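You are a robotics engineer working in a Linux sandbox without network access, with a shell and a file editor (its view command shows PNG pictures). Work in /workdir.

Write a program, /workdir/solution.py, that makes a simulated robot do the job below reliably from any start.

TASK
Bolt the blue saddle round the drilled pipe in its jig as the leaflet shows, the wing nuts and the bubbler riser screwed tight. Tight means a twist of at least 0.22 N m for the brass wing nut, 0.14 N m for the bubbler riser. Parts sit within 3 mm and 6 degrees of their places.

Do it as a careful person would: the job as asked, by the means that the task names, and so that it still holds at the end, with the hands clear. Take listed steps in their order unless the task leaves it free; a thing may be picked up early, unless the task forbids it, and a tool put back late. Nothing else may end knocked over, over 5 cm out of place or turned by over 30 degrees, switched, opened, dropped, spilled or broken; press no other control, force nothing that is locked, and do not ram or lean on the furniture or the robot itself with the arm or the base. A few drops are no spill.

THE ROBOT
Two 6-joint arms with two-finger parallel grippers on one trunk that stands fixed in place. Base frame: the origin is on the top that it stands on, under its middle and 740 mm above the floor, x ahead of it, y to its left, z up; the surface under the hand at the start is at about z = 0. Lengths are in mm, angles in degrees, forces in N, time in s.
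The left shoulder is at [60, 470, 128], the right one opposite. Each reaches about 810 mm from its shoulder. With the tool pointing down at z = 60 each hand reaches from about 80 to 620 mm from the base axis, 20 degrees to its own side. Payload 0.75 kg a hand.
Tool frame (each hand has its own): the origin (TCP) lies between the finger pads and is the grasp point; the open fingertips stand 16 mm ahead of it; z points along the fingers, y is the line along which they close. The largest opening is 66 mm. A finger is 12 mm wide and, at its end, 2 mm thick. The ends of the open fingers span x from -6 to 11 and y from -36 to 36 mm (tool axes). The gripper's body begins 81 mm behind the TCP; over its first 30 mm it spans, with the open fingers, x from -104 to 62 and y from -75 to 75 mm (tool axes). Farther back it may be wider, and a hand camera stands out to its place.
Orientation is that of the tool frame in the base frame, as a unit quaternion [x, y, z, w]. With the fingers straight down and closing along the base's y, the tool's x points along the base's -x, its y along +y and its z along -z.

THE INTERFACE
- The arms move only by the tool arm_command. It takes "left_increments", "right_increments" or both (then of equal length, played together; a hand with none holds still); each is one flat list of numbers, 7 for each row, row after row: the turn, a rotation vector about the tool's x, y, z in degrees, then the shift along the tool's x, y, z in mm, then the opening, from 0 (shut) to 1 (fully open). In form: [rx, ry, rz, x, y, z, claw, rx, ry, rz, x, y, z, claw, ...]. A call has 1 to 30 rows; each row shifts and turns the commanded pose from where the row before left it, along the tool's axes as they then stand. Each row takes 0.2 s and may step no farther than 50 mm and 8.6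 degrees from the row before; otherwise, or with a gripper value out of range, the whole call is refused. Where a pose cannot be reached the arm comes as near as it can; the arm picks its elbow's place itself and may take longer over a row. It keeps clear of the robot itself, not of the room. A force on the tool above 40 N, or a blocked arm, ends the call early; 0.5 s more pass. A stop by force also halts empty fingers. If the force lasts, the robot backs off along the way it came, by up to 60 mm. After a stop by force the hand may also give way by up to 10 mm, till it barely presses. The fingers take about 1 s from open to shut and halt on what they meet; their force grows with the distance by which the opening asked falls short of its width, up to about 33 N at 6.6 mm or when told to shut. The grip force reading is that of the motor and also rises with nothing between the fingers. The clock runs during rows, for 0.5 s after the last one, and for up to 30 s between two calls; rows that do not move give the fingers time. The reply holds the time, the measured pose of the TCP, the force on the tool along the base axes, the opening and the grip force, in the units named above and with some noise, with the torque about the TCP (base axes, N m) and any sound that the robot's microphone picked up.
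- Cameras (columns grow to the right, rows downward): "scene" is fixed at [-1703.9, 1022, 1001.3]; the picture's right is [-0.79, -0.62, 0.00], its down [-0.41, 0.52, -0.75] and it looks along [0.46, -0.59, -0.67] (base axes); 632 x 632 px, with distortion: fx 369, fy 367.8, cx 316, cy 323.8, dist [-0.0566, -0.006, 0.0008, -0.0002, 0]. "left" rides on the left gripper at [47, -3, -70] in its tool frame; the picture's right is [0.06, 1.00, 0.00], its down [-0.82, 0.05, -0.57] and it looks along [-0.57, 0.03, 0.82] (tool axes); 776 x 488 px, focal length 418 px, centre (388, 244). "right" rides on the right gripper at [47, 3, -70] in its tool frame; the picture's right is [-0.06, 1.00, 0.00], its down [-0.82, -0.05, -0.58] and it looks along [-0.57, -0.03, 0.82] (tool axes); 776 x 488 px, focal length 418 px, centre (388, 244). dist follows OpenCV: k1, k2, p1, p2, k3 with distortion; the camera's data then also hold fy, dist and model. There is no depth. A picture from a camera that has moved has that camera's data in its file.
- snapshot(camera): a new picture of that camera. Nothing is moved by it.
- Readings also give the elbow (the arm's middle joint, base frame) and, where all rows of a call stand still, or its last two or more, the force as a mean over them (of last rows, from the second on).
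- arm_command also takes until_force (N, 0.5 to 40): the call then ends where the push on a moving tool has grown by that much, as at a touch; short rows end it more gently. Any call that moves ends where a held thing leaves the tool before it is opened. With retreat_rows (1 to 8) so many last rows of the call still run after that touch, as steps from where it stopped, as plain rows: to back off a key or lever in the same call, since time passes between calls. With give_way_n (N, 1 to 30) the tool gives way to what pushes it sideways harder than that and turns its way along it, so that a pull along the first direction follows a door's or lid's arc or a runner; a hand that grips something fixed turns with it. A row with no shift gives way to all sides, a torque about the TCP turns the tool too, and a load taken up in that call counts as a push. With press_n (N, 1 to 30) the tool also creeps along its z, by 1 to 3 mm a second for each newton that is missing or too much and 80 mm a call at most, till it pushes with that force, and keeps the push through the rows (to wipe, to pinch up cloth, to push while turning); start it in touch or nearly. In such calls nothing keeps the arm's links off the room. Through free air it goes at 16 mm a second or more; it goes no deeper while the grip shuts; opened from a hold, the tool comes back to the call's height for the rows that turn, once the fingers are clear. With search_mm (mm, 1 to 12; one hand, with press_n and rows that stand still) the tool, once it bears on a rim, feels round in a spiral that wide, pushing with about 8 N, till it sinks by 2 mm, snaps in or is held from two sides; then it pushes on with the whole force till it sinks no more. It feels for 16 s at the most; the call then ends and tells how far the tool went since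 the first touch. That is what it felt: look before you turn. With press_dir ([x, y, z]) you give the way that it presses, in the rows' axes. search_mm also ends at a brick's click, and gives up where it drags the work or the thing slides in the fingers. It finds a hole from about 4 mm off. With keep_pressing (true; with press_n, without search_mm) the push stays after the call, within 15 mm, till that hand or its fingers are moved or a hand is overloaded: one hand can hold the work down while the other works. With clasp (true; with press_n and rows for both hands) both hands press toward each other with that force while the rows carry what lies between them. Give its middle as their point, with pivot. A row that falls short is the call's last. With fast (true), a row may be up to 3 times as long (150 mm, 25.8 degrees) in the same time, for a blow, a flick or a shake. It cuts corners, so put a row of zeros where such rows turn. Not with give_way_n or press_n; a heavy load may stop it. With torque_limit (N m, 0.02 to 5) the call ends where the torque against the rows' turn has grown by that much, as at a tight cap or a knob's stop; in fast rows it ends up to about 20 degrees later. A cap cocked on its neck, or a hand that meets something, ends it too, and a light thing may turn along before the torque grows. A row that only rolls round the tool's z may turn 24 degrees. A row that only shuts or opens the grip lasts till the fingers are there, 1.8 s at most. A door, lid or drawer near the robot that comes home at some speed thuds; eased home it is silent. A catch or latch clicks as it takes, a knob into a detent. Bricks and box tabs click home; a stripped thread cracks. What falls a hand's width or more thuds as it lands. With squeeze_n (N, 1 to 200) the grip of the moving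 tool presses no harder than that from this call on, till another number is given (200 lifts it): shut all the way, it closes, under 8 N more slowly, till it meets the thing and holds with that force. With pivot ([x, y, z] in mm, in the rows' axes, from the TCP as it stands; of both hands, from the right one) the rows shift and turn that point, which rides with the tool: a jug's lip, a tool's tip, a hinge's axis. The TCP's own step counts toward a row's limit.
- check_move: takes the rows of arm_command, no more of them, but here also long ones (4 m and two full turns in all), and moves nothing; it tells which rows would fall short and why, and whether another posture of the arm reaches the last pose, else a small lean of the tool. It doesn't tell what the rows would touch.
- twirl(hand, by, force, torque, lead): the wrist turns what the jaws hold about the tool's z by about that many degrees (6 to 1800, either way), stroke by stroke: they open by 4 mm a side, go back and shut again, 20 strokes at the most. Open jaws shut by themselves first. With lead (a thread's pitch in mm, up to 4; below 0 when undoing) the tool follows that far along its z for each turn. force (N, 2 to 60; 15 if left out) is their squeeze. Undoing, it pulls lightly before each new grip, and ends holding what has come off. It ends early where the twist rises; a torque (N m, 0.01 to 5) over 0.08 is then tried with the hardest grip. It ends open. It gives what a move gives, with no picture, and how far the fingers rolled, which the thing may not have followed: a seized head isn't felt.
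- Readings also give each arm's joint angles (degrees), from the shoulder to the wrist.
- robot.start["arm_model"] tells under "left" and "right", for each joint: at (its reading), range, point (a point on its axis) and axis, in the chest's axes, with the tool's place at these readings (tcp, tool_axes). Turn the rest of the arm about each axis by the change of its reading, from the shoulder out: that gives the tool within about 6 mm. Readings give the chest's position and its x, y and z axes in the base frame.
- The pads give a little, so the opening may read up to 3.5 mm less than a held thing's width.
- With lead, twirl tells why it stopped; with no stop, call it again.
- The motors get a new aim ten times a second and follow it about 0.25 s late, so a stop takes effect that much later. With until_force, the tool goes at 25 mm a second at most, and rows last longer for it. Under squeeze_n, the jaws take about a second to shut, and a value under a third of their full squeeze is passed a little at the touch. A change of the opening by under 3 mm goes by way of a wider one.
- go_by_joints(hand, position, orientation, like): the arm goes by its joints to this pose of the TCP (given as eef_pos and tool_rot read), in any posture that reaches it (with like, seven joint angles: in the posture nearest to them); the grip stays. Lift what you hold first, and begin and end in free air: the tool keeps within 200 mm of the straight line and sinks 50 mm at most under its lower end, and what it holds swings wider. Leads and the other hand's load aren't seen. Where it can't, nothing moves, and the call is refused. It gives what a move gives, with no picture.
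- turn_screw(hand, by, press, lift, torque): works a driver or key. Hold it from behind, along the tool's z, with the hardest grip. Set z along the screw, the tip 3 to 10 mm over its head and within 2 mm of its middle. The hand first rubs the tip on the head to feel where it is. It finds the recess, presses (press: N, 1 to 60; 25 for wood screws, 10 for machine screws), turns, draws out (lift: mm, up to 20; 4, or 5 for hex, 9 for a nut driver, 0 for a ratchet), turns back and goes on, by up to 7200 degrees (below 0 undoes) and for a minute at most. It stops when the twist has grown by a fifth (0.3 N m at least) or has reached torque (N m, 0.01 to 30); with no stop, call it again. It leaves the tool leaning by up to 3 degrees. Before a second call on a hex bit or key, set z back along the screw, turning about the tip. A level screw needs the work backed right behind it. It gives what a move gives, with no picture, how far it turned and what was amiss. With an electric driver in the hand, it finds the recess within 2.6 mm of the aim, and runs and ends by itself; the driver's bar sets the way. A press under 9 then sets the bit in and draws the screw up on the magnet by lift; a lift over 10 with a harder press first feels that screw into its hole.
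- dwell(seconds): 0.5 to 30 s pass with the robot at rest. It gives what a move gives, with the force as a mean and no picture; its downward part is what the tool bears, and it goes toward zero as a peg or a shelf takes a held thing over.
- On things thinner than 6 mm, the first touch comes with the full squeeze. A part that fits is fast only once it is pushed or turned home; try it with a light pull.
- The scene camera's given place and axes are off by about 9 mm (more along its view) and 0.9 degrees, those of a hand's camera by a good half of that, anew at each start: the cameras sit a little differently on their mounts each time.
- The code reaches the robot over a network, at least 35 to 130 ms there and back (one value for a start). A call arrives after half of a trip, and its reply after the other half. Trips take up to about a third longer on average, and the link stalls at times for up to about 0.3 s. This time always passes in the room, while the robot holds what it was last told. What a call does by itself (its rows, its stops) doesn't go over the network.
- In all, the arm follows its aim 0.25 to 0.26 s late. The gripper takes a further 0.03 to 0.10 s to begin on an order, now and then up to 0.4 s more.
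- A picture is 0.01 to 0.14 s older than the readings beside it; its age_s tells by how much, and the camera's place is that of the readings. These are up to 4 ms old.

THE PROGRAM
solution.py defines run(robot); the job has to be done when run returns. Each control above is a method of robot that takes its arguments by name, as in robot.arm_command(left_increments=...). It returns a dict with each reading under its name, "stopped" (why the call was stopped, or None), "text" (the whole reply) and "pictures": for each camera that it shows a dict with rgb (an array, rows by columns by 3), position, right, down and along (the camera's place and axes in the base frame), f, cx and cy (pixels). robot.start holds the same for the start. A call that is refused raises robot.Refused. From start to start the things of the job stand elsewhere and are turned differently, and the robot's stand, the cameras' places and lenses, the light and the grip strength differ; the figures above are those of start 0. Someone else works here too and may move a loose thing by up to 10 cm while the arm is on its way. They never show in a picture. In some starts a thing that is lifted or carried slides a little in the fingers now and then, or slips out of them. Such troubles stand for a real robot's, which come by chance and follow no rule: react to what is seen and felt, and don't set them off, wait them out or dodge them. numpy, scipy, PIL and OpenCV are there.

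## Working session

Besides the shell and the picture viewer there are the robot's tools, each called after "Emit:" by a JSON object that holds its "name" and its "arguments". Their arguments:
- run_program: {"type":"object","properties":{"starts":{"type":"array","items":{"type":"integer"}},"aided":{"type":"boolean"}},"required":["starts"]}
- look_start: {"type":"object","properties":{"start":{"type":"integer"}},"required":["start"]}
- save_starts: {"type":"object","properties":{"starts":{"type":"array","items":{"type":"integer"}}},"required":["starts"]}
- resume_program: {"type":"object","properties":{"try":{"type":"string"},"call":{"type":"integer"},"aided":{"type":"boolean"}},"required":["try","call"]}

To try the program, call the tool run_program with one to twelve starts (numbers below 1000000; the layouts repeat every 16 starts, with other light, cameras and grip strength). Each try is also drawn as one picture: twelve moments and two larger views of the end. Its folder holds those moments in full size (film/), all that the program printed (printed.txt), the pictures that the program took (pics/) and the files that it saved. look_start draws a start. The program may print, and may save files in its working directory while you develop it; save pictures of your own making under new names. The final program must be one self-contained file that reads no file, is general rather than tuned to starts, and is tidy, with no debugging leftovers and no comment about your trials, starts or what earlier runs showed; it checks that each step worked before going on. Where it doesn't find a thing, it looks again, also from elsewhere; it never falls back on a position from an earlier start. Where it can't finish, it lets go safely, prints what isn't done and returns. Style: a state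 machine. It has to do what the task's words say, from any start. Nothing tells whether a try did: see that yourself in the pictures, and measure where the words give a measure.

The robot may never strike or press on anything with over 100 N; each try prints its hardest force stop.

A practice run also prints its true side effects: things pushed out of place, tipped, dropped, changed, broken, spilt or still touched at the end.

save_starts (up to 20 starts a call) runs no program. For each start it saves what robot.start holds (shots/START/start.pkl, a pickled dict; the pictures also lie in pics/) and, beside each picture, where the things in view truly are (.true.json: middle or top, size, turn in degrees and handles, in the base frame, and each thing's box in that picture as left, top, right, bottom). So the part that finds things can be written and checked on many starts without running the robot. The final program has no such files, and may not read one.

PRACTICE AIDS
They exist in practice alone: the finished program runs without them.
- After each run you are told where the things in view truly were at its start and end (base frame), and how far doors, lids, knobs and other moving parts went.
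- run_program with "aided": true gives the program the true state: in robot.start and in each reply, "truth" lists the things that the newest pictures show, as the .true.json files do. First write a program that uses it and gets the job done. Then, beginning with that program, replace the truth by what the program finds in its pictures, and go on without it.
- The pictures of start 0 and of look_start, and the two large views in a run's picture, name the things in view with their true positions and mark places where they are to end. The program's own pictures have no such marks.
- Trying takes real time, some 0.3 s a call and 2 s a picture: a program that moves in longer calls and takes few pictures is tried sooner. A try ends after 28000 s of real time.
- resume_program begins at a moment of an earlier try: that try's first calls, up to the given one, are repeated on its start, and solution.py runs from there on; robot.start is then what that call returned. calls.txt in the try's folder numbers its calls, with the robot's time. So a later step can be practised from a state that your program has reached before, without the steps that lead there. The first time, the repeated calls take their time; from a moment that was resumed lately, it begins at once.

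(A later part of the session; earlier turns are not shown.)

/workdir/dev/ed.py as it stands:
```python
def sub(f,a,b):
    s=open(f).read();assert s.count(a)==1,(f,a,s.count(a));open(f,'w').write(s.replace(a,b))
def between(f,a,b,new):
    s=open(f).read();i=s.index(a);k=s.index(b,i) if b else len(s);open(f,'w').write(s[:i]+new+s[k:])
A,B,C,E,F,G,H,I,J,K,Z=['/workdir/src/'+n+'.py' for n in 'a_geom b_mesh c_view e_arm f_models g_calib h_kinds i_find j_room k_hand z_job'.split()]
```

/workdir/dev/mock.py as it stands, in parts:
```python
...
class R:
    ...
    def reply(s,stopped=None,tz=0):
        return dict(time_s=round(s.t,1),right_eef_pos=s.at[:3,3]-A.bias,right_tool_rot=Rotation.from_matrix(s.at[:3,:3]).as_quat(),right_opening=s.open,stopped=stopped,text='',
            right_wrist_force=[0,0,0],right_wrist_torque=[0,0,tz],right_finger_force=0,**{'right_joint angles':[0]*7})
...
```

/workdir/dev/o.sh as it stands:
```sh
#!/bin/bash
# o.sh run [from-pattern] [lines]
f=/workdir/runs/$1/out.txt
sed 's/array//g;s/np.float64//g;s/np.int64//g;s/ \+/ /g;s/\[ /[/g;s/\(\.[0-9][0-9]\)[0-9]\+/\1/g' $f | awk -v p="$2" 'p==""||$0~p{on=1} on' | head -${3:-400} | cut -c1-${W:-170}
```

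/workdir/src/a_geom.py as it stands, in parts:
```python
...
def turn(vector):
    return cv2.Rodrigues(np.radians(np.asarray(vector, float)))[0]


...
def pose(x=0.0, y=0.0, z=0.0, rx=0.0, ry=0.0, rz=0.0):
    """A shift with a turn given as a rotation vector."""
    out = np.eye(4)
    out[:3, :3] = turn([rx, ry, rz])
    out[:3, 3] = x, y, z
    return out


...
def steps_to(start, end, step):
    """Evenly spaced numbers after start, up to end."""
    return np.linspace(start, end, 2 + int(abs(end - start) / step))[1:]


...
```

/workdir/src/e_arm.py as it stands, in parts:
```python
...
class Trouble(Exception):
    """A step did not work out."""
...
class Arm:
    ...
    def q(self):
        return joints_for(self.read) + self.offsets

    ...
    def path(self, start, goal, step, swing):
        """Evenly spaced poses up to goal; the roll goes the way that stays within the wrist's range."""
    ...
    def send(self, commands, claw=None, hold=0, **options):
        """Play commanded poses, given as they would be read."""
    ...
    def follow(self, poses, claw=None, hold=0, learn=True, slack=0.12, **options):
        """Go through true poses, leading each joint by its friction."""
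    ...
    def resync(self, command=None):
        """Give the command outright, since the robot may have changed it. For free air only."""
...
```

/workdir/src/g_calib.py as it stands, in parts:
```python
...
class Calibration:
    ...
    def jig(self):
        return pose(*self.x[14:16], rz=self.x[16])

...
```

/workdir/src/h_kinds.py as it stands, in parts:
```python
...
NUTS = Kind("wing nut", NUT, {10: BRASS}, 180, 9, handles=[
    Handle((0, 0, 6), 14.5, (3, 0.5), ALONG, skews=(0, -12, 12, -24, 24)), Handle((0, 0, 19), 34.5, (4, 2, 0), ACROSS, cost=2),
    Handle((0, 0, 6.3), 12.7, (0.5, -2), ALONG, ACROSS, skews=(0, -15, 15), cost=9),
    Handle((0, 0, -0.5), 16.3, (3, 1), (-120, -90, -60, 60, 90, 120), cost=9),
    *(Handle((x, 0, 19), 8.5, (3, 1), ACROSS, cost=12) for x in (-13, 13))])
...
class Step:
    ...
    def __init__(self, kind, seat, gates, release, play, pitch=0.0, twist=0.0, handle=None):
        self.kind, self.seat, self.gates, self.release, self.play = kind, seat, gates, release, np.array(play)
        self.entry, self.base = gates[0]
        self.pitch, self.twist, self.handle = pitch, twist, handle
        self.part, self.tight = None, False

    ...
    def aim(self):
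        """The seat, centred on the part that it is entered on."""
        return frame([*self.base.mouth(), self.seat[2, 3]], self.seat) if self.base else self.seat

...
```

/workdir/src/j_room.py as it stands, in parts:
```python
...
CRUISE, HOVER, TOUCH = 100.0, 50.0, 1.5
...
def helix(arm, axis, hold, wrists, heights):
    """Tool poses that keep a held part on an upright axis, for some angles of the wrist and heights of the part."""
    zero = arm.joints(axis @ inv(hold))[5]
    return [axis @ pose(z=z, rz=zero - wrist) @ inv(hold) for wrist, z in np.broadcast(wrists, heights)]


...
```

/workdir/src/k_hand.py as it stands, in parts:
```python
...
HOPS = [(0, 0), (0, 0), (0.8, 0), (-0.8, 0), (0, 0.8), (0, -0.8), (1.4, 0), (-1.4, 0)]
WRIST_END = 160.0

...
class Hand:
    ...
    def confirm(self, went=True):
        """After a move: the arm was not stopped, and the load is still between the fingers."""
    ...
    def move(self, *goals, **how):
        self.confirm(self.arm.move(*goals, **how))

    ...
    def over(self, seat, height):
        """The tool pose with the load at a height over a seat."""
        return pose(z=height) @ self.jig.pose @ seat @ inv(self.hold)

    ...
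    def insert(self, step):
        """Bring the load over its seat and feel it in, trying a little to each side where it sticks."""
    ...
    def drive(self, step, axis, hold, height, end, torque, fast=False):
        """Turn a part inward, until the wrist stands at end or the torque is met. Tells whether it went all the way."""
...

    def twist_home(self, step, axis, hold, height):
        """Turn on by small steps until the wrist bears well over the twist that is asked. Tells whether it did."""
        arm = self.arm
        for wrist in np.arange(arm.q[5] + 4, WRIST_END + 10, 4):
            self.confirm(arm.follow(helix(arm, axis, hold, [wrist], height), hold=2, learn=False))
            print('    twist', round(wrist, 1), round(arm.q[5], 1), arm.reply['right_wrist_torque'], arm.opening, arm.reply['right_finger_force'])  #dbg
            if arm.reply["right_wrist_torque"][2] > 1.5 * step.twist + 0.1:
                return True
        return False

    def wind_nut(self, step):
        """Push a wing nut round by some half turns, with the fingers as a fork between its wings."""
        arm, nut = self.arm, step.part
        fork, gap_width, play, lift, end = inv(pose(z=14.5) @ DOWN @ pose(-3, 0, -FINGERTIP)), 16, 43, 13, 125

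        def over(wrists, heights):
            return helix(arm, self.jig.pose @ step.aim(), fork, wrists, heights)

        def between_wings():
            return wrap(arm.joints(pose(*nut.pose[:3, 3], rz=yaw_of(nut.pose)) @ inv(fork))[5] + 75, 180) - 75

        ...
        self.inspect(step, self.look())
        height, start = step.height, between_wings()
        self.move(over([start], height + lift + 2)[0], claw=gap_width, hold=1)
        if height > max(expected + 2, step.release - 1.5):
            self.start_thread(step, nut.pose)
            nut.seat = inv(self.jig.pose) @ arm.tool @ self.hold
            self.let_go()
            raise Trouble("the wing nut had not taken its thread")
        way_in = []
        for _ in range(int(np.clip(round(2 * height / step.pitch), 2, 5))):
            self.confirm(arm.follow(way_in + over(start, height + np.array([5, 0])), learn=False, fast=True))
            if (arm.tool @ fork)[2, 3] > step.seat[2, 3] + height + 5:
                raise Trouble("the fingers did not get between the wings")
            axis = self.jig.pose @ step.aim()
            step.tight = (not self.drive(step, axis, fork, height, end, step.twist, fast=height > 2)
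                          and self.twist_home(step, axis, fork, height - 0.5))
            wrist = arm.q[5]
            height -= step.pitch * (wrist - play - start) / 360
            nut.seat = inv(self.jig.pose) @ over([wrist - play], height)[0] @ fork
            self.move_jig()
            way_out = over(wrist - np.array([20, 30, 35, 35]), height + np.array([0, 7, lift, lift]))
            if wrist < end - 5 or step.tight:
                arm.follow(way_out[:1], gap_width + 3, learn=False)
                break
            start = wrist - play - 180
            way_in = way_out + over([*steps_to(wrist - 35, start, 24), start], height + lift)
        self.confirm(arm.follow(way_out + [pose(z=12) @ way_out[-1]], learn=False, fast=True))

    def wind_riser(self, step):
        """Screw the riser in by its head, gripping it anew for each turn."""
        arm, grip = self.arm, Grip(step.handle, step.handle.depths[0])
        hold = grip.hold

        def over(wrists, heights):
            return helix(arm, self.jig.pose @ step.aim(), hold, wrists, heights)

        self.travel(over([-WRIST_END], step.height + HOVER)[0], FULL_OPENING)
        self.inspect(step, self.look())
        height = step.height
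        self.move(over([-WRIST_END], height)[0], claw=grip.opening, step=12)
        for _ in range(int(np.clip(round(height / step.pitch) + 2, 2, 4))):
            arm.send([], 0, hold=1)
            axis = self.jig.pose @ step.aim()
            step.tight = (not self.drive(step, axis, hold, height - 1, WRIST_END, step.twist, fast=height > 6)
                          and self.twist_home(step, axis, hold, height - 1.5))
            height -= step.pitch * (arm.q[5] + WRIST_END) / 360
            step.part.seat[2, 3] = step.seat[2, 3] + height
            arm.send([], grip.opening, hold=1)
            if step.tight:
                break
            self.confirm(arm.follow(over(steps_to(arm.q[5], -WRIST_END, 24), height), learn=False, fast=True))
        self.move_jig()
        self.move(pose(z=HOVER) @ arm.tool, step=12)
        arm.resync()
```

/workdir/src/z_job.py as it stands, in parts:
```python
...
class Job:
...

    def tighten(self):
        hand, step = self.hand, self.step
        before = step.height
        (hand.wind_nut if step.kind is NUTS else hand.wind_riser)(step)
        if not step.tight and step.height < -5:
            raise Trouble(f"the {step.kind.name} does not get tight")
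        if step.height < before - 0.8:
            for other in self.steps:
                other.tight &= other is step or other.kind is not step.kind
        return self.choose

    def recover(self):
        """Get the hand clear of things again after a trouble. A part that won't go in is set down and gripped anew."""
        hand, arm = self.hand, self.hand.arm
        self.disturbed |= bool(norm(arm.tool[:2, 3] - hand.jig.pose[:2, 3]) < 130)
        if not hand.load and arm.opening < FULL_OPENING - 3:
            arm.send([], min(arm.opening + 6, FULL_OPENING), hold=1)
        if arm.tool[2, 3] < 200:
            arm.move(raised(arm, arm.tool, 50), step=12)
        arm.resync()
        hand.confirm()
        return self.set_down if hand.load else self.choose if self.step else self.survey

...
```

```bash
cd /workdir && W=190 dev/o.sh 022_start8 '.' 2000 | grep -n -A22 'check bubbler' | head -50; cat src/g_calib.py src/f_models.py
```

```text
332:>> check bubbler riser 777.6
333- seated bubbler riser 0.53 0.53 [-0.52 -0.55 -2. -0.53 0.82 0.06] [0.48 -0.74 88. -1.15 0.01 -112.12] [([301.0, -190.0, 131.0], -109.0, 0, [87.0, 175.0])]
334->> choose bubbler riser 777.6
335-== choose bubbler riser @ call 489 shot 108
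336->> tighten bubbler riser 777.6
337- seated bubbler riser 0.48 0.48 [-0.21 0.19 -1.26 0.29 -0.04 -0.02] [0.27 -0.55 86.74 -0.92 0.27 -112.14] [([301.0, -190.0, 131.0], -109.0, 0, [87.0, 175.0])]
338- drive True 5.7 159.5 [0.01, 0.07, 0.06] [4.0, 3.4, -1.1] [-0.56 -0.36 2.12] 25.8 [([300.0, -190.0, 130.0], -69.0, 0, [86.0, 174.0])]
339- drive True 4.1 159.8 [-0.06, 0.02, 0.09] [3.1, 1.3, -0.8] [0.87 -0.98 3.08] 25.6 [([301.0, -191.0, 127.0], -31.0, 1, [83.0, 172.0])]
340- ! 503 stopped in row 16 (right hand): the torque grew by the amount asked; the commanded pose is now the measured one ["right joints allow a turn about the tool's z of: [220.0, -130.0]", 's
341- drive False 2.5 -45.6 [-0.05, 0.16, -0.29] [0.0, 1.4, 1.4] [0.91 1.91 3.35] 26.0 [([301.0, -191.0, 127.0], -144.0, 1, [83.0, 171.0])]
342- twist -41.6 -42.3 [0.03, 0.03, 0.26] 26.0 32.9
343- twist -37.6 -38.5 [-0.07, -0.02, 0.28] 26.0 32.8
344- twist -33.6 -34.9 [-0.08, 0.03, 0.51] 26.0 33.1
345->> choose bubbler riser 830.3
346-== choose @ call 509 shot 109
347->> finish None 830.3
348-Done: the saddle is bolted round the pipe; the wing nuts and the riser are tight.
349- seated bubbler riser 0.51 0.51 [0.66 0.08 0.56 0.29 -0.21 0.01] [0.93 -0.47 83.45 -0.53 0.42 -112.13] [([301.0, -191.0, 127.0], -151.0, 1, [83.0, 171.0])]
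350- ! 515 stopped in row 3 (right hand): the torque grew by the amount asked; the commanded pose is now the measured one ["right joints allow a turn about the tool's z of: [330.0, -10.0]", 'sto
351- drive False 2.4 -157.4 [-0.05, 0.14, -0.3] [0.0, 0.7, 0.2] [0.44 0.82 3.78] 25.8 [([301.0, -189.0, 127.0], -148.0, 1, [83.0, 171.0])]
352- over -153.4 -154.2 [-0.11, 0.07, 0.3] 25.6 [([301.0, -189.0, 127.0], -148.0, 1, [83.0, 171.0])]
353- over -149.4 -150.4 [-0.1, 0.0, 0.37] 25.6 [([301.0, -189.0, 127.0], -151.0, 1, [82.0, 171.0])]
354- over -145.4 -146.6 [0.11, -0.13, 0.47] 25.6 [([301.0, -190.0, 127.0], -151.0, 1, [82.0, 171.0])]
# ---------------------------------------------------------------- calibration at the jig

def viewpoint(target, distance, yaw, pitch=0.0, roll=0.0, off_axis=18.0):
    """The tool pose that shows the target in the free part of the picture, ahead of the fingers."""
    axes = pose(rz=yaw) @ pose(ry=-pitch) @ pose(rx=roll) @ DOWN
    sight = np.array([-np.sin(np.radians(off_axis)), 0, np.cos(np.radians(off_axis))])
    return frame(np.asarray(target) - axes[:3, :3] @ (distance * sight + CAMERA_MOUNT[:3, 3]), axes)


def radial(azimuth, radius, height, pitch=0.0, spin=0.0):
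    """A tool pose in polar terms about the shoulder; the fingers point outward by pitch."""
    return pose(*SHOULDER[:2], rz=azimuth) @ pose(radius, 0, height, ry=-pitch) @ pose(rz=spin) @ DOWN


class Calibration:
    """What the readings miss, from pictures of the jig and of the fingers.

    x holds five joint offsets, the camera's seat (6), the height and lean of the arm's base (3) and the jig's place (3).
    """

    SIGMAS = np.r_[1.5, 1.5, [3] * 3, [6] * 3, [0.35] * 3, 1.5, 0.4, 0.4, 15, 15, 5]
    READING_NOISE = np.diag(np.r_[[0.15] * 3, [0.06] * 3] ** 2)

    def __init__(self, arm):
        self.arm = arm
        self.x, self.mean, self.information = np.zeros(17), np.zeros(17), precision(self.SIGMAS)
        self.covariance = np.linalg.inv(self.information)
        self.sightings = []

    @property
    def jig(self):
        return pose(*self.x[14:16], rz=self.x[16])

    @staticmethod
    def chain(x):
        """Joint offsets, camera seat and base."""
        base = pose(*SHOULDER + [0, 0, x[11]], *x[12:14]) @ pose(*-SHOULDER)
        return np.r_[0, x[:5]], CAMERA_MOUNT @ pose(*x[5:11]), base

    def jig_in_camera(self, x, q_read):
        offsets, mount, base = self.chain(x)
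        return inv(base @ forward(q_read + offsets) @ mount) @ pose(*x[14:16], rz=x[16])

    def see_fingers(self, pictures):
        """The fingertips show where the camera sits on the hand."""
        meshes = [Mesh(finger_solids(p.opening)[:2]) for p in pictures]
        for picture in pictures:
            picture.set_blind(np.broadcast_to(np.arange(picture.height)[:, None] > 330, picture.blind.shape))
        shifts, nominal = grid(*[np.arange(-18, 18.1, 1)] * 3), inv(CAMERA_MOUNT)
        merit = sum(Outline(p, m, nominal, spacing=8).sweep(nominal, -shifts, 4) for p, m in zip(pictures, meshes))
        fit = Fit(lambda x: [(p, m, inv(CAMERA_MOUNT @ pose(*x)), True) for p, m in zip(pictures, meshes)],
                  np.r_[shifts[merit.argmax()], 0, 0, 0], np.zeros(6), 10 * self.information[5:11, 5:11])
        if max(fit.support.values(), default=0) > 0.45:
            jacobian = slopes(lambda x: apply(inv(CAMERA_MOUNT @ pose(*x)), [4, 0, 10]), fit.x)[1]
            known = jacobian.T @ precision(0.2, 0.2, 0.35) @ jacobian
            self.information[5:11, 5:11] += known
            self.mean[5:11] = np.linalg.solve(self.information[5:11, 5:11], known @ fit.x)
            self.solve()
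        for picture in pictures:
            self.arm.register(picture)
        return fit

    def spot_jig(self, picture, near):
        """Look for the jig round a point of the table. Tells whether it was found."""
        outline = Outline(picture, JIG, picture.view @ pose(*near), spacing=10, whole=True)
        shifts = grid(np.arange(-140, 141, 5), np.arange(-200, 201, 5), [0]) @ picture.camera[:3, :3]
        poses = [picture.view @ pose(*near, rz=yaw) for yaw in range(-44, 45, 4)]
        found = picture.camera @ outline.search(poses, shifts, 4)[0]
        self.x[14:] = self.mean[14:] = *found[:2, 3], yaw_of(found)
        self.information[14:, 14:] = precision(60, 60, 15)
        return self.see_jig(picture, spotted=True)

    def see_jig(self, picture, hiders=(), spotted=False):
        """Take in a picture of the jig; hiders are (mesh, pose in the camera frame). Tells whether it was of use."""
        expected = self.jig_in_camera(self.x, picture.q_read)
        jacobian = slopes(lambda x: gap(self.jig_in_camera(x, picture.q_read), expected), self.x)[1]
        doubt = jacobian @ self.covariance @ jacobian.T + self.READING_NOISE
        outline = Outline(picture, JIG, expected, hiders, spacing=8)
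        self.support = 0
        if len(outline.points) < 40:
            return False
        start, blur = np.zeros(6), np.sqrt(doubt[0, 0] + doubt[1, 1]) * picture.f / abs(expected[2, 3])
        if blur > 2.5 and not spotted:
            span, twist = min(3 * blur, 60) * expected[2, 3] / picture.f, min(3 * np.sqrt(doubt[5, 5]), 9)
            poses = [nudged(expected, [0, 0, 0, 0, 0, a]) for a in np.linspace(-twist, twist, 9)]
            start = gap(outline.search(poses, grid(*[np.linspace(-span, span, 31)] * 2, [0]), 4)[0], expected)
        fit = Fit(lambda x: [(picture, JIG, nudged(expected, x), True)] + [(picture, *h, False) for h in hiders],
                  start, np.zeros(6), np.linalg.inv(doubt), (5, 4, 3, 2, 1.5, 1, 1) if blur > 2.5 else (2.5, 1.5, 1, 1))
        self.support = fit.support.get(0, 0)
        if self.support < 0.5 or fit.x @ np.linalg.solve(doubt, fit.x) > 100:
            return False
        unpulled = fit.x + np.linalg.solve(fit.information + 1e-6 * np.eye(6), np.linalg.solve(doubt, fit.x))
        known = np.linalg.inv(np.linalg.inv(0.15 * fit.information + 1e-6 * np.eye(6)) + self.READING_NOISE)
        self.sightings.append((picture.q_read, nudged(expected, unpulled), known))
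        self.solve()
        self.arm.register(picture)
        return True

    def solve(self):
        for _ in range(2):
            information, pull = self.information.copy(), self.information @ (self.mean - self.x)
            for q_read, seen, known in self.sightings:
                miss, jacobian = slopes(lambda x: gap(self.jig_in_camera(x, q_read), seen), self.x)
                known = known / max(1.0, miss @ known @ miss / 20) if len(self.sightings) > 8 else known
                information += jacobian.T @ known @ jacobian
                pull -= jacobian.T @ known @ miss
            self.covariance = np.linalg.inv(information)
            self.x = self.x + self.covariance @ pull
        self.arm.offsets, self.arm.mount, self.arm.base = self.chain(self.x)
# ---------------------------------------------------------------- the things of the job

POST_X, POST_TOP, BOARD_TOP = 40.0, 40.0, 16.0
FLANGE, FLANGE_GAP, PIPE_RADIUS, PRINT_ANGLE = 4.6, 2.5, 16.7, 50.0


def jig_solids():
    """x runs from post to post, y along the pipe."""
    solids = [block(-62.2, 62.2, -125.15, 125.15, 0, BOARD_TOP, lines={0: 0.15})]
    for a in (-1, 1):
        post = [circle(13, BOARD_TOP), circle(13, POST_TOP), hexagon(14.4, POST_TOP), hexagon(14.4, POST_TOP - 5)]
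        solids += [Solid(post, trust=0.15, lines={0: 0, 1: 2, 2: 1, 3: 0}).moved(pose(x=a * POST_X)),
                   block(-29.85, 29.85, a * 101.4, a * 115.9, BOARD_TOP, 50.3, trust=0.5, lines={0: 0}),
                   block(-29.85, 29.85, a * 80.1, a * 101.4, BOARD_TOP, 28.8, trust=0.3, lines={0: 0})]
        for b in (-1, 1):
            solids += [block(b * 17.8, b * 29.85, a * 80.1, a * 101.4, 28.8, 44.1, trust=0.3, lines={0: 0}),
                       spot(3.4, 12, 2).moved(pose(b * 53.5, a * 116.8, BOARD_TOP + 0.3))]
    return solids


def arch():
    """Half a saddle, about the pipe's axis (x)."""
    inner, outer, top = 16.9, 21.4, FLANGE_GAP + FLANGE
    a, b = (np.linspace(s, np.pi - s, 13) for s in (np.arcsin(top / outer), np.arcsin(FLANGE_GAP / inner)))
    bend = np.c_[-outer * np.cos(a), outer * np.sin(a), -inner * np.cos(b), inner * np.sin(b)]
    return strap(24, [(-53, top, -53, FLANGE_GAP), *bend, (53, top, 53, FLANGE_GAP)])


def bolt_holes(z):
    return [spot(4.75, trust=1.5).moved(pose(y=side * POST_X, z=z)) for side in (-1, 1)]


def pipe_solids():
    mouth = circle(6.2, 0, 24)
    mouth[:, 2] = np.sqrt(PIPE_RADIUS ** 2 - mouth[:, 1] ** 2)
    tube = lathe([(13.3, -100), (PIPE_RADIUS, -100), (PIPE_RADIUS, 100), (13.3, 100)], 48, lines={0: 0.5, 3: 0.5})
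    return [tube.moved(pose(ry=90)), Solid([mouth, mouth + [0, 0, 0.02]], trust=0, lines={1: 3})]


def nut_solids():
    wing = [(7.6, 4.2), (11.2, 6.5), (15.4, 12), (17.25, 19.1), (15.1, 22.6), (9.8, 22.1), (8.8, 20.4), (6.25, 12.7)]
    wing = Solid([[(x, y, z) for x, z in wing] for y in (1.5, -1.5)])
    return [lathe([(8.15, 0), (6.65, 12.7), (4.25, 12.7), (4.25, 1)], 24, lines={0: 0.3, 3: 0}), wing, wing.moved(pose(rz=180))]


def rack_solids():
    """The board with a ridge under each washer and a holder at its other end."""
    ridges = [block(-22, 22, y - 4, y + 4, 8, 16, trust=0.3, lines={0: 0}) for y in RIDGES]
    holder = lathe([(12, 8), (12, 16), (6.35, 16), (6.35, 8)], 24, trust=0.5, lines={0: 0, 3: 0})
    return [block(-26, 26, -85, 85, 0, 8, lines={0: 0.2}), *ridges, holder.moved(pose(y=55))]


def cradle_solids():
    """The pipe rest: two V-blocks on a bar."""
    cheek = Solid([[(x, 19.5, 4), (x, 28, 12.5), (x, 19.5, 21), (x, 11, 12.5)] for x in (-10, 10)])
    solids = [block(-55, 55, -7, 7, 0, 8, lines={0: 0.3})]
    for x in (-65, 65):
        solids += [block(x - 10, x + 10, -28, 28, 0, 8, trust=0.5), cheek.moved(pose(x)), cheek.moved(pose(x, rz=180))]
    return solids


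RIDGES = (0.0, -55.0)
TURRET = Mesh([lathe([(108, 0), (108, 20), (76, 20), (76, 75), (58, 75), (58, 160)], 16)])
MAST = Mesh([lathe([(55, 0), (55, 60), (40, 60), (40, 560)], 16)])
CRADLE = Mesh(cradle_solids())
LEAFLET = Mesh([Solid([[(0, y, 0), (193, y, 0), (153, y, 265)] for y in (210, -210)], lines={0: 0.3, 1: 0.3})])
JIG = Mesh(jig_solids())
RACK = Mesh(rack_solids())
BOARDS = {JIG: BOARD_TOP, RACK: 8.0}
BOLT = Mesh([Solid([hexagon(13.05, 0, 6), hexagon(13.05, 5.3, 6)], lines={0: 0.2}),
             lathe([(4, 5.3), (4, 29.3), (3, 31.2)], 24, lines={0: 0.3, 2: 1.5})])
LOWER = Mesh([arch().moved(pose(z=22.2, ry=180)), block(-24, 24, -11.75, 11.75, 0, 4, trust=0.2), *bolt_holes(19.7)])
PIPE = Mesh(pipe_solids())
GROMMET = Mesh([lathe([(5.5, 0), (5.5, 8.5), (11, 8.5), (11, 10.8), (7, 10.8), (7, 20.3), (6.2, 21.2), (3.3, 21.2), (3.3, 12)],
                      24, lines={0: 0.2, 3: 0.4, 4: 0.2, 6: 0.3, 7: 2, 8: 0})])
OUTLET = Mesh([arch().moved(pose(z=-FLANGE_GAP)), *bolt_holes(FLANGE),
               lathe([(14.55, 12), (14.55, 43.4), (14, 44), (11.9, 44), (10.9, 43), (10.9, 22)], lines={0: 0, 5: 0})])
WASHER = Mesh([lathe([(10, 0), (10, 1.8), (4.5, 1.8), (4.5, 0)], 32, lines={0: 0.1, 3: 0})])
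NUT = Mesh(nut_solids())
RISER = Mesh([lathe([(10.25, 0), (10.5, 14), (10.5, 62.3), (13.25, 62.3), (13, 80), (6, 80), (6, 84.5), (11, 84.5),
                     (11, 86.5), (4, 88)], lines={0: 0.4, 1: 0, 3: 0.5, 5: 0, 6: 0, 9: 0})])
```

```bash
cd /workdir && cat src/a_geom.py src/b_mesh.py src/c_view.py src/d_kin.py
```

```text
import heapq
from functools import cache, cached_property

import cv2
import numpy as np
from scipy.spatial import ConvexHull
from scipy.spatial.transform import Rotation


# ---------------------------------------------------------------- geometry (mm, degrees)

def turn(vector):
    return cv2.Rodrigues(np.radians(np.asarray(vector, float)))[0]


def turn_of(matrix):
    return Rotation.from_matrix(matrix[:3, :3]).as_rotvec(degrees=True)


def pose(x=0.0, y=0.0, z=0.0, rx=0.0, ry=0.0, rz=0.0):
    """A shift with a turn given as a rotation vector."""
    out = np.eye(4)
    out[:3, :3] = turn([rx, ry, rz])
    out[:3, 3] = x, y, z
    return out


def frame(position, axes):
    out = np.eye(4)
    out[:3, :3] = axes[:3, :3]
    out[:3, 3] = position
    return out


def inv(t):
    return frame(-t[:3, :3].T @ t[:3, 3], t[:3, :3].T)


def apply(t, points):
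    return np.asarray(points, float) @ t[:3, :3].T + t[:3, 3]


def six(t):
    return np.r_[t[:3, 3], turn_of(t)]


def nudged(t, step):
    """t shifted and turned about its own origin, along the axes of its parent."""
    return frame(t[:3, 3] + step[:3], turn(step[3:6]) @ t[:3, :3])


def gap(a, b):
    """The step with which nudged() takes b to a."""
    return np.r_[a[:3, 3] - b[:3, 3], turn_of(a[:3, :3] @ b[:3, :3].T)]


def yaw_of(t):
    return np.degrees(np.arctan2(t[1, 0] - t[0, 1], t[0, 0] + t[1, 1]))


def lean_of(t):
    return np.degrees(np.arccos(np.clip(t[2, 2], -1, 1)))


def wrap(angle, period=360.0):
    return (angle + period / 2) % period - period / 2


def norm(v):
    return np.linalg.norm(v, axis=-1)


def unit(v):
    return v / np.maximum(norm(v), 1e-9)[..., None]


def swing_to(a, b):
    """The least turn, as a rotation vector, that takes direction a to direction b."""
    axis = np.cross(a, b)
    return np.degrees(np.arctan2(norm(axis), np.dot(a, b))) * (unit(axis) if norm(axis) > 1e-9 else np.array([1.0, 0, 0]))


def grid(*axes):
    return np.stack(np.meshgrid(*axes, indexing="ij"), -1).reshape(-1, len(axes))


def about(span, step):
    """Evenly spaced numbers from -span to span."""
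    return step * np.arange(-int(span / step), int(span / step) + 1)


def precision(*sigmas):
    return np.diag(1 / np.concatenate([np.atleast_1d(s) for s in sigmas]).astype(float) ** 2)


def slopes(function, x, step=1e-3):
    """A function's value and its Jacobian."""
    value = function(x)
    return value, np.stack([(function(x + d) - value) / step for d in step * np.eye(len(x))], -1)


def angle_between(a, b):
    return np.degrees(np.arccos(np.clip((unit(a) * unit(b)).sum(-1), -1, 1)))


def steps_to(start, end, step):
    """Evenly spaced numbers after start, up to end."""
    return np.linspace(start, end, 2 + int(abs(end - start) / step))[1:]


def cheapest(options, *costs):
    """The option with the least sum of costs, and that sum. Later costs are worked out only where they can matter."""
    heap = [(0.0, i, 0) for i in range(len(options))]
    while heap:
        total, i, stage = heapq.heappop(heap)
        if stage == len(costs):
            return options[i], total
        total += costs[stage](options[i])
        if np.isfinite(total):
            heapq.heappush(heap, (total, i, stage + 1))
    return None, np.inf
# ---------------------------------------------------------------- shapes

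class Solid:
    """A skin over rings of points. The rings run anticlockwise about the way in which they advance."""

    def __init__(self, rings, trust=1.0, lines=None):
        rings = np.asarray(rings, float)
        self.rings = np.concatenate([0 * rings[:1] + rings[0].mean(0), rings, 0 * rings[:1] + rings[-1].mean(0)])
        self.trust = trust
        self.lines = lines or {}

    def moved(self, t):
        return Solid(apply(t, self.rings[1:-1]), self.trust, self.lines)

    @cached_property
    def bounds(self):
        return np.float32([self.rings.min((0, 1)), self.rings.max((0, 1))])[..., None]

    @cached_property
    def planes(self):
        """Outward normals and offsets of its hull."""
        return np.unique(ConvexHull(self.rings.reshape(-1, 3)).equations.round(3), axis=0)


def circle(radius, z, n=36):
    a = np.arange(n) * 2 * np.pi / n
    return np.c_[radius * np.cos(a), radius * np.sin(a), np.full(n, float(z))]


def hexagon(flats, z, n=36):
    """Corners on the x axis."""
    a = np.arange(n) * 360 / n
    return circle(flats / 2 / np.cos(np.radians(wrap(a + 30, 60))), z, n)


def lathe(profile, n=36, **how):
    return Solid([circle(r, z, n) for r, z in profile], **how)


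def block(x0, x1, y0, y1, z0, z1, **how):
    (x0, x1), (y0, y1) = sorted((x0, x1)), sorted((y0, y1))
    return Solid([[(x0, y0, z), (x1, y0, z), (x1, y1, z), (x0, y1, z)] for z in (z0, z1)], **how)


class Mesh:
    """Triangles that hide things, and edges that may show in a picture."""

    def __init__(self, solids):
        points, quads, ends, sides, trust, drawn = [], [], [], [], [], []
        first_point = first_quad = 0
        for solid in solids:
            m, n = solid.rings.shape[:2]
            at = first_point + np.arange(m * n).reshape(m, n)
            on = np.roll(at, -1, 1)
            quad = first_quad + np.arange((m - 1) * n).reshape(m - 1, n)
            points.append(solid.rings.reshape(-1, 3))
            quads.append(np.stack([at[:-1], on[:-1], on[1:], at[1:]], -1).reshape(-1, 4))
            ends += [np.stack([at[1:-1], on[1:-1]], -1), np.stack([at[1:-2], at[2:-1]], -1)]
            sides += [np.stack([quad[:-1], quad[1:]], -1), np.stack([quad, np.roll(quad, 1, 1)], -1)[1:-1]]
            trust += [np.repeat([solid.lines.get(i, solid.trust) for i in range(m - 2)], n),
                      np.full((m - 3) * n, solid.trust)]
            drawn += [np.repeat([i in solid.lines for i in range(m - 2)], n), np.zeros((m - 3) * n, bool)]
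            first_point += m * n
            first_quad += (m - 1) * n
        self.points, self.quads = np.concatenate(points), np.concatenate(quads)
        corner = self.points[self.quads]
        self.normals = unit(np.cross(corner[:, 2] - corner[:, 0], corner[:, 3] - corner[:, 1]))
        self.middles = corner.mean(1)
        ends, sides = (np.concatenate([a.reshape(-1, 2) for a in group]) for group in (ends, sides))
        trust, drawn = np.concatenate(trust), np.concatenate(drawn)
        fold = (self.normals[sides[:, 0]] * self.normals[sides[:, 1]]).sum(1)
        keep = (trust > 0) & (drawn | (fold < 0.9999))
        self.ends, self.sides, self.trust = ends[keep], sides[keep], trust[keep]
        self.crease = (drawn | (fold < 0.87))[keep]

    def facing(self, eye):
        return ((eye - self.middles) * self.normals).sum(1) > 0

    @cached_property
    def cloud(self):
        """Points spread evenly over the surface."""
        spacing = np.clip(np.ptp(self.points, axis=0).max() / 50, 2, 12)
        points = []
        for a, b, c, d in self.points[self.quads]:
            u, v = grid(*(np.linspace(0, 1, 2 + int(max(norm(e), norm(f)) / spacing))
                          for e, f in ((b - a, c - d), (d - a, c - b)))).T[..., None]
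            points.append((a + (b - a) * u) * (1 - v) + (d + (c - d) * u) * v)
        points = np.concatenate(points)
        return points[np.unique(np.rint(points / spacing), axis=0, return_index=True)[1]]

    @cached_property
    def box(self):
        return block(*np.c_[self.points.min(0), self.points.max(0)].ravel())


def strap(half_width, sections, **how):
    """A band as wide as x runs; each section gives y and z of its upper face, then of its lower face."""
    return Solid([[(-half_width, y0, z0), (half_width, y0, z0), (half_width, y1, z1), (-half_width, y1, z1)]
                  for y0, z0, y1, z1 in sections], **how)


def spot(radius, n=24, trust=1.0):
    """A round mark on a face, such as the mouth of a hole."""
    return lathe([(radius, 0), (radius, 0.02)], n, trust=0, lines={1: trust})
# ---------------------------------------------------------------- pictures and edge fitting

OPPONENT = np.array([[0.35, 0.45, 0.20], [1.10, -1.10, 0.0], [-0.45, -0.45, 0.90]], np.float32)


class Picture:
    """One picture of a hand camera; 'blind' marks the pixels that the fingers cover."""

    def __init__(self, data):
        self.rgb = np.ascontiguousarray(data["rgb"][..., :3])
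        self.height, self.width = self.rgb.shape[:2]
        self.f = float(data["f"])
        self.centre = np.array([data["cx"], data["cy"]], float) - 0.5
        self.smooth = cv2.GaussianBlur(self.rgb.astype(np.float32), (0, 0), 0.7)
        self.colour = self.smooth @ OPPONENT.T
        self.set_blind(np.zeros((self.height, self.width), bool))

    def set_blind(self, mask):
        self.blind, self._bins = mask, {}

    def project(self, points):
        return points[..., :2] / np.maximum(points[..., 2:], 1.0) * self.f + self.centre

    def ray(self, pixel):
        pixel = np.asarray(pixel, float)
        return np.concatenate([(pixel - self.centre) / self.f, np.ones(pixel.shape[:-1] + (1,))], -1)

    def look_up(self, image, pixels):
        u = np.clip(np.rint(pixels[..., 0]), 0, self.width - 1).astype(int)
        v = np.clip(np.rint(pixels[..., 1]), 0, self.height - 1).astype(int)
        return image[v, u]

    def shows(self, pixels, margin=3):
        inside = ((pixels >= margin) & (pixels < [self.width - margin, self.height - margin])).all(-1)
        return inside & ~self.look_up(self.blind, pixels)

    def silhouette(self, bodies, margin=0):
        """The pixels that bodies cover, given as (mesh, pose in the camera frame)."""
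        mask = np.zeros((self.height, self.width), np.uint8)
        for mesh, t in bodies:
            quads = apply(t, mesh.points)[mesh.quads[mesh.facing(inv(t)[:3, 3])]]
            for quad in self.project(quads[(quads[..., 2] > 5).all(1)]):
                cv2.fillConvexPoly(mask, np.rint(quad).astype(np.int32), 1)
        return cv2.dilate(mask, cv2.getStructuringElement(cv2.MORPH_ELLIPSE, (2 * margin + 1,) * 2)) > 0

    @cached_property
    def chroma(self):
        """Red and blue against green, on a log scale."""
        tone = np.log(self.smooth + 20)
        return tone[..., ::2] - tone[..., 1:2]

    def likeness(self, hues, pixels):
        """How much the pixels look like one of the hues, from 0 to 1."""
        chroma = self.look_up(self.chroma, pixels)
        return np.max([np.exp(-0.5 * (norm(chroma - hue[:2]) / hue[2]) ** 2) for hue in hues], 0)

    def edge_bins(self, spread):
        """For eight directions, how clearly an edge runs across that direction, from 0 to 1."""
        if spread not in self._bins:
            tone = np.log(self.smooth + 30) @ (OPPONENT * np.float32([[0.6], [1.0], [1.0]])).T
            tone = cv2.GaussianBlur(tone, (0, 0), 0.45 * spread)
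            dx, dy = cv2.Sobel(tone, -1, 1, 0) / 8, cv2.Sobel(tone, -1, 0, 1) / 8
            xx, xy, yy = (dx * dx).sum(2), (dx * dy).sum(2), (dy * dy).sum(2)
            power = xx + yy + (0.05 / (0.8 + 0.45 * spread)) ** 2
            bins = [((xx - yy) * np.cos(a) + 2 * xy * np.sin(a)) / power for a in np.arange(8) * np.pi / 4]
            bins = np.maximum(np.stack(bins, -1), -0.3).astype(np.float32)
            bins[self.blind] = 0
            bins[[0, -1]] = bins[:, [0, -1]] = 0
            self._bins[spread] = bins
        return self._bins[spread]

    def edges_near(self, pixels, normals, reach):
        """For each point, the offset along its normal of the likeliest edge, and that edge's clarity."""
        steps = np.arange(-2 * reach - 1.5, 2 * reach + 1.6, 0.5)
        line = pixels[:, None] + steps[None, :, None] * normals[:, None]
        along = normals[:, None, ::-1] * [1, -1]
        profile = sum(cv2.remap(self.colour, (line + k * along).astype(np.float32), None, cv2.INTER_LINEAR,
                                borderMode=cv2.BORDER_REPLICATE) for k in (-1, 0, 1)) / 3
        slope = norm(profile[:, 2:] - profile[:, :-2])
        before, here, after = slope[:, :-2], slope[:, 1:-1], slope[:, 2:]
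        peak = (here >= before) & (here > after) & self.shows(line[:, 2:-2], 2)
        offset = steps[2:-2] + 0.25 * np.clip((before - after) / np.minimum(before - 2 * here + after, -1e-6), -1, 1)
        merit = peak * here / (here + 15) * np.exp(-0.5 * (offset / reach) ** 2)
        best = np.arange(len(pixels)), merit.argmax(1)
        return offset[best], (merit[best] > 0) * here[best] ** 2 / (here[best] ** 2 + 36)


def hidden(points, bodies):
    """Which points (camera frame) lie behind the bodies, given as (mesh, pose in the camera frame)."""
    covered = np.zeros(len(points), bool)
    if not len(points):
        return covered
    rays = np.c_[points[:, :2] / points[:, 2:], np.ones(len(points))].astype(np.float32)
    for mesh, t in bodies:
        quads = apply(t, mesh.points)[mesh.quads[mesh.facing(inv(t)[:3, 3])]]
        quads = quads[(quads[..., 2] > 5).all(1)]
        flat = quads[..., :2] / quads[..., 2:]
        quads = quads[((flat.max(1) > rays[:, :2].min(0)) & (flat.min(1) < rays[:, :2].max(0))).all(1)]
        faces = np.concatenate([quads[:, [0, 1, 2]], quads[:, [0, 2, 3]]])
        faces = faces[np.abs(np.linalg.det(faces)) > 1e-3]
        if len(faces):
            shares = (rays @ np.linalg.inv(faces).astype(np.float32).transpose(1, 2, 0).reshape(3, -1))
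            a, b, c = np.split(shares, 3, axis=1)
            nearer = (a + b + c) * (points[:, 2:] - 0.7).astype(np.float32) > 1
            covered |= ((np.minimum(np.minimum(a, b), c) >= 0) & nearer).any(1)
    return covered


class Outline:
    """Points on those edges of a mesh that a picture should show."""

    def __init__(self, picture, mesh, t, others=(), spacing=4.0, whole=False):
        front = mesh.facing(inv(t)[:3, 3])[mesh.sides]
        rim = front[:, 0] != front[:, 1]
        edges = np.flatnonzero(rim | (mesh.crease & front[:, 0]))
        ends = apply(t, mesh.points[mesh.ends[edges]])
        length = norm(picture.project(ends[:, 1]) - picture.project(ends[:, 0])) * (ends[..., 2] > 15).all(1)
        run = np.r_[0, np.cumsum(np.minimum(length, 1500))]
        marks = np.arange(spacing / 2, run[-1], spacing)
        at = np.searchsorted(run, marks) - 1
        share = ((marks - run[at]) / np.diff(run)[at])[:, None]
        seen = ends[at, 0] * (1 - share) + ends[at, 1] * share
        keep = picture.shows(picture.project(seen)) | whole
        keep[keep] = ~hidden(seen[keep], [(mesh, t), *others])
        self.edges, self.share = edges[at[keep]], share[keep]
        a, b = mesh.points[mesh.ends[self.edges]].transpose(1, 0, 2)
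        self.points, self.ways = a + (b - a) * self.share, unit(b - a)
        self.weights = mesh.trust[self.edges] * np.where(rim[self.edges], 1.0, 0.7)
        self.picture = picture

    def place(self, t):
        """Pixels and normals with the mesh at pose t."""
        points = apply(t, self.points)
        pixels = self.picture.project(points)
        way = unit(self.picture.project(points + 0.1 * self.ways @ t[:3, :3].T) - pixels)
        return pixels, way[:, ::-1] * [1, -1]

    def sweep(self, t, shifts, spread):
        """Mean edge clarity under the outline at pose t, for each of many shifts along the camera's axes."""
        picture, normals = self.picture, self.place(t)[1]
        which = np.rint(np.arctan2(normals[:, 1], normals[:, 0]) * 8 / np.pi).astype(np.int32) % 8
        points, shifts = apply(t, self.points).astype(np.float32), np.asarray(shifts, np.float32)
        bins, weights = picture.edge_bins(spread).ravel(), np.float32(self.weights / max(self.weights.sum(), 1e-9))
        out = []
        for first in range(0, len(shifts), 400):
            x, y, z = (shifts[first:first + 400, k, None] + points[:, k] for k in range(3))
            scale = picture.f / np.maximum(z, 1)
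            u = np.clip(x * scale + float(picture.centre[0] + 0.5), 0, picture.width - 1).astype(np.int32)
            v = np.clip(y * scale + float(picture.centre[1] + 0.5), 0, picture.height - 1).astype(np.int32)
            out.append(bins.take((v * picture.width + u) * 8 + which) @ weights)
        return np.concatenate(out)

    def search(self, poses, shifts, spread):
        """The best of some poses under many shifts, and its score."""
        merit = np.array([self.sweep(t, shifts, spread) for t in poses])
        i, k = np.unravel_index(merit.argmax(), merit.shape)
        return pose(*shifts[k]) @ poses[i], merit[i, k]


class Fit:
    """Gauss-Newton fit of parameters x to the edges in pictures.

    layout(x) lists (picture, mesh, pose in the camera frame, fitted); a mesh that is not fitted only hides.
    """

    def __init__(self, layout, x, mean, information, reaches=(4, 2.5, 1.5, 1.0, 1.0), spacing=4.0):
        x = np.array(x, float)
        for reach in reaches:
            items = layout(x)
            found = []
            for i, (picture, mesh, t, fitted) in enumerate(items):
                if fitted:
                    others = [(m, u) for k, (p, m, u, _) in enumerate(items) if p is picture and k != i]
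                    outline = Outline(picture, mesh, t, others, spacing)
                    if len(outline.points):
                        pixels, normals = outline.place(t)
                        offset, clarity = picture.edges_near(pixels, normals, reach)
                        found.append((i, outline, normals, (pixels * normals).sum(1) + offset, clarity))
            self.x, self.information, self.support, self.seen = x, 0 * information, {}, {}
            if not found:
                return

            def misses(y):
                at = layout(y)
                return np.concatenate([(o.picture.project(apply(at[i][2], o.points)) * n).sum(1) - aim
                                       for i, o, n, aim, _ in found])

            miss, jacobian = slopes(misses, x)
            weight = np.concatenate([o.weights * clarity for _, o, _, _, clarity in found]) * spacing / 4
            step = np.zeros(len(x))
            for _ in range(4):
                robust = weight / (1 + ((miss + jacobian @ step) / (0.55 * reach)) ** 2)
                own = jacobian.T @ (jacobian * robust[:, None])
                step = np.linalg.solve(own + information, information @ (mean - x) - jacobian.T @ (robust * miss))
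            x = x + step
            close = np.abs(miss + jacobian @ step) < 1.0
            for i, outline, _, _, clarity in found:
                hit, close = close[:len(clarity)], close[len(clarity):]
                self.seen[i] = outline.weights.sum() * spacing
                self.support[i] = (outline.weights * clarity * hit).sum() / outline.weights.sum()
            self.x, self.information = x, own
# ---------------------------------------------------------------- the right arm's kinematics

SHOULDER = np.array([60.0, -470.0, 128.0])
UPPER_ARM, FOREARM, HAND = np.array([60.0, 0.0, 300.0]), 300.0, 200.0
JOINT_LOW = np.array([-175.0, -104.0, 2.0, -175.0, -105.0, -175.0])
JOINT_HIGH = np.array([175.0, 70.0, 178.0, 175.0, 126.0, 175.0])
CAMERA_MOUNT = pose(47.3, 2.8, -69.95, -26.88, -28.45, 90.24)


def forward(q):
    return (pose(*SHOULDER, rz=q[0]) @ pose(ry=q[1]) @ pose(*UPPER_ARM, ry=q[2]) @ pose(z=FOREARM, rz=q[3])
            @ pose(ry=q[4]) @ pose(z=HAND, rz=q[5]))


def joints_for(tool):
    """Elbow-up joint angles for a tool pose; beyond its reach, those of the stretched arm."""
    wrist = tool[:3, 3] - HAND * tool[:3, 2] - SHOULDER
    upper, span = norm(UPPER_ARM), norm(wrist)
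    swing = np.degrees(np.arctan2(wrist[1], wrist[0]))
    dip = np.degrees(np.arctan2(norm(wrist[:2]), wrist[2]))
    at_shoulder, at_wrist = (np.degrees(np.arccos(np.clip((a * a + span * span - b * b) / (2 * a * span), -1, 1)))
                             for a, b in ((upper, FOREARM), (FOREARM, upper)))
    lift = dip - at_shoulder - np.degrees(np.arctan2(UPPER_ARM[0], UPPER_ARM[2]))
    rest = (turn([0, 0, swing]) @ turn([0, dip + at_wrist, 0])).T @ tool[:3, :3]
    return np.r_[swing, lift, dip + at_wrist - lift, np.degrees(
        [np.arctan2(rest[1, 2], rest[0, 2]), np.arccos(np.clip(rest[2, 2], -1, 1)), np.arctan2(rest[2, 1], -rest[2, 0])])]
```

```bash
cd /workdir && for r in runs/0*/out.txt; do echo -n "$r: "; grep -h ' shut ' $r | awk '{printf "%s ", $3}'; echo; done | tail -22
```

```text
runs/009_start5/out.txt: 
runs/010_start13/out.txt: 
runs/010_start2/out.txt: 
runs/010_start5/out.txt: 
runs/010_start9/out.txt: 
runs/011_start13/out.txt: 32.3 33.2 
runs/011_start9/out.txt: 33.3 32.8 
runs/012_start13/out.txt: 
runs/013_start13/out.txt: 
runs/014_start9/out.txt: 32.6 33.1 
runs/015_start9/out.txt: 
runs/016_start3/out.txt: 26.0 26.5 25.9 25.6 26.1 26.0 25.7 
runs/016_start4/out.txt: 19.8 20.1 20.6 
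runs/016_start6/out.txt: 30.5 30.1 29.2 30.1 
runs/016_start7/out.txt: 21.2 20.6 20.4 20.4 
runs/017_start3/out.txt: 26.6 26.1 
runs/018_start3/out.txt: 26.3 
runs/019_start3/out.txt: 25.9 
runs/020_start1/out.txt: 33.2 33.1 32.3 32.6 33.1 33.1 33.0 32.4 33.3 32.4 33.1 32.9 32.7 32.7 
runs/020_start3/out.txt: 26.1 26.0 26.2 25.6 26.5 26.0 26.1 26.1 26.0 
runs/021_start3/out.txt: 26.0 25.6 25.6 
runs/022_start8/out.txt: 32.6 33.1 32.9 33.2 32.8 33.3 33.0 32.8 33.0 32.7 32.6 
```

```bash
cd /workdir && cp -r src keep/src_023pre && python3 - <<'EOF'
import sys;sys.path.insert(0,'dev')
from ed import *
between(K,'    def twist_home(self','    def wind_nut(self','''    def twist_home(self, step, axis, hold, height):
        """Turn on by small steps until the wrist bears well over the twist that is asked, or more than that twist
        for so long that the fingers must be slipping. Tells whether it did."""
        arm, twists = self.arm, []
        for wrist in np.arange(arm.q[5] + 4, WRIST_END + 10, 4):
            self.confirm(arm.follow(helix(arm, axis, hold, [wrist], height), hold=2, learn=False))
            twists.append(arm.reply["right_wrist_torque"][2] - WRIST_FRICTION)
            print('    twist', round(wrist, 1), round(arm.q[5], 1), arm.reply['right_wrist_torque'], arm.opening, arm.reply['right_finger_force'])  #dbg
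            if twists[-1] > 1.5 * step.twist + 0.04 or len(twists) >= 12 and np.mean(twists[-12:]) > step.twist:
                return True
        return False

''')
sub(K,'WRIST_END = 160.0','WRIST_END, WRIST_FRICTION = 160.0, 0.1')
sub(K,'''        """Push a wing nut round by some half turns, with the fingers as a fork between its wings."""''',
'''        """Push a wing nut round by some half turns, with the fingers as a fork between its wings.
        Tells how far it turned and whether its twist was met."""''')
sub(K,'''        way_in = []
        for _ in range(int(np.clip(round(2 * height''','''        way_in, turned = [], 0
        for _ in range(int(np.clip(round(2 * height''')
sub(K,'''            step.tight = (not self.drive(step, axis, fork, height, end, step.twist, fast=height > 2)
                          and self.twist_home(step, axis, fork, height - 0.5))
            wrist = arm.q[5]
''','''            firm = (not self.drive(step, axis, fork, height, end, step.twist, fast=height > 2)
                    and self.twist_home(step, axis, fork, height - 0.5))
            wrist = arm.q[5]
            turned += wrist - play - start
''')
sub(K,'if wrist < end - 5 or step.tight:','if wrist < end - 5 or firm:')
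sub(K,'''        self.confirm(arm.follow(way_out + [pose(z=12) @ way_out[-1]], learn=False, fast=True))
''','''        self.confirm(arm.follow(way_out + [pose(z=12) @ way_out[-1]], learn=False, fast=True))
        return turned, firm
''')
sub(K,'''        """Screw the riser in by its head, gripping it anew for each turn."""''','''        """Screw the riser in by its head, gripping it anew for each turn.
        Tells how far the hand turned until the twist rose, and whether the twist was met."""''')
between(K,'        height = step.height\n        self.move(over([-WRIST_END], height)','            self.confirm(arm.follow(over(steps_to(arm.q[5], -WRIST_END, 24)','''        height, turned = step.height, 0
        self.move(over([-WRIST_END], height)[0], claw=grip.opening, step=12)
        for _ in range(int(np.clip(round(height / step.pitch) + 2, 2, 4))):
            arm.send([], 0, hold=1)
            axis = self.jig.pose @ step.aim()
            free = self.drive(step, axis, hold, height - 1, WRIST_END, 0.8 * step.twist, fast=height > 6)
            turned += arm.q[5] + WRIST_END
            height -= step.pitch * (arm.q[5] + WRIST_END) / 360
            firm = not free and self.twist_home(step, axis, hold, height - 1)
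            step.part.seat[2, 3] = step.seat[2, 3] + height
            arm.send([], grip.opening, hold=1)
            if firm:
                break
''')
sub(K,'''        self.move(pose(z=HOVER) @ arm.tool, step=12)
        arm.resync()''','''        self.move(pose(z=HOVER) @ arm.tool, step=12)
        arm.resync()
        return turned, firm''')
between(Z,'    def tighten(self):','    def recover(self):','''    def tighten(self):
        """Screw a part on. It is tight when, seen at its seat and turned once more, it bears its twist at once.
        Where one wing nut goes down, the other may come slack."""
        hand, step = self.hand, self.step
        step.passes += 1
        turned, firm = (hand.wind_nut if step.kind is NUTS else hand.wind_riser)(step)
        print('  wound', round(turned), firm, round(step.height, 1))  #dbg
        if turned > 60:
            for other in self.steps:
                other.tight &= other.kind is not step.kind
        elif firm and step.height > 0.6 * step.release:
            raise Trouble(f"the {step.kind.name} binds before it is home")
        else:
            step.tight = firm
        if not step.tight and step.passes > 9:
            raise Trouble(f"the {step.kind.name} does not get tight")
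        return self.choose

''')
sub(H,'self.part, self.tight = None, False','self.part, self.tight, self.passes = None, False, 0')
EOF
grep -n "def sub" -A14 dev/ed.py
```

```text
1:def sub(f,a,b):
2-    s=open(f).read();assert s.count(a)==1,(f,a,s.count(a));open(f,'w').write(s.replace(a,b))
3-def between(f,a,b,new):
4-    s=open(f).read();i=s.index(a);k=s.index(b,i) if b else len(s);open(f,'w').write(s[:i]+new+s[k:])
5-A,B,C,E,F,G,H,I,J,K,Z=['/workdir/src/'+n+'.py' for n in 'a_geom b_mesh c_view e_arm f_models g_calib h_kinds i_find j_room k_hand z_job'.split()]
```

```bash
cd /workdir && sed -i 's/WRIST_END, 0.8 \* step.twist, fast=height > 6/WRIST_END, step.twist, fast=height > 6/' src/k_hand.py && for k in 'bubbler' 'wing nut' 'grommet' 'washer \[' 'bolt' 'pipe \[' 'lower' 'outlet' 'board' 'rest'; do echo "$k: $(grep -h "found.*$k" runs/0{11,14,16,20,22}*/out.txt | grep -oP '(?<=\), np.float64\()[0-9.]+|(?<=\]\), )[0-9.]+' | tr '\n' ' ')"; done; ls runs/022_start8/pics | head -3; ls runs/*/pics -d | tail; cat dev/f1.py
```

```text
bubbler: 0.61 0.68 0.74 0.62 0.62 0.58 0.68 
wing nut: 0.8 0.79 0.79 0.76 0.84 0.77 0.71 0.61 0.73 0.67 0.66 0.67 0.61 0.65 0.64 0.67 0.65 0.67 0.66 0.65 0.66 0.8 0.76 0.51 0.52 0.53 0.48 0.53 0.49 0.52 0.48 0.52 0.51 0.53 0.74 0.72 0.79 
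grommet: 0.76 0.68 0.77 0.79 0.69 0.74 0.74 
washer \[: 0.72 0.48 0.64 0.63 0.83 0.81 0.78 0.5 0.85 0.81 0.57 0.51 0.78 0.77 
bolt: 0.59 0.56 0.68 0.58 0.83 0.76 0.79 0.75 0.73 0.65 0.61 0.56 0.78 0.65 
pipe \[: 0.81 0.73 0.85 0.88 0.88 0.83 0.85 
lower: 0.8 0.83 0.84 0.85 0.89 0.78 0.8 0.63 
outlet: 0.8 0.62 0.86 0.71 0.68 0.64 0.65 0.66 0.68 0.68 0.8 0.72 
board: 0.84 0.86 0.92 0.82 0.79 0.85 0.81 
rest: 
000_left.json
000_left.png
000_right.json
runs/016_start4/pics
runs/016_start6/pics
runs/016_start7/pics
runs/017_start3/pics
runs/018_start3/pics
runs/019_start3/pics
runs/020_start1/pics
runs/020_start3/pics
runs/021_start3/pics
runs/022_start8/pics
from lib import *
"""f1.py run kindname [scale] [which...]: draw the logged fits"""
run='/workdir/runs/'+sys.argv[1];V,L=load(run);F=pickle.load(open(run+'/fits.pkl','rb'))
K={k.name:k for k in globals().values() if isinstance(k,Kind)}
ims=[];sc=float(sys.argv[3]) if len(sys.argv)>3 else 3;first=int(sys.argv[4]) if len(sys.argv)>4 else 0;n=int(sys.argv[5]) if len(sys.argv)>5 else 12
for name,views,merit,_ in F:
    i,t,t0=views[-1]
    if name.endswith(sys.argv[2]) and i>=first:
        p=pic(V[i]);k=K[name];c=p.project(apply(t,k.middle));r=max(30,1.5*k.size*p.f/apply(t,k.middle)[2])
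        im=draw(p,[(k.mesh,t)],sc,[c[0]-r,c[1]-r,c[0]+r,c[1]+r],gain=1.3,spacing=5)
        if im.size:
            im=cv2.resize(im,(260,260),interpolation=cv2.INTER_AREA);cv2.putText(im,f'{i} {merit:.2f}',(3,14),0,.5,(0,255,255),1);ims.append(im)
sheet(ims[:n],min(n,4 if n<=12 else 6),1)
```

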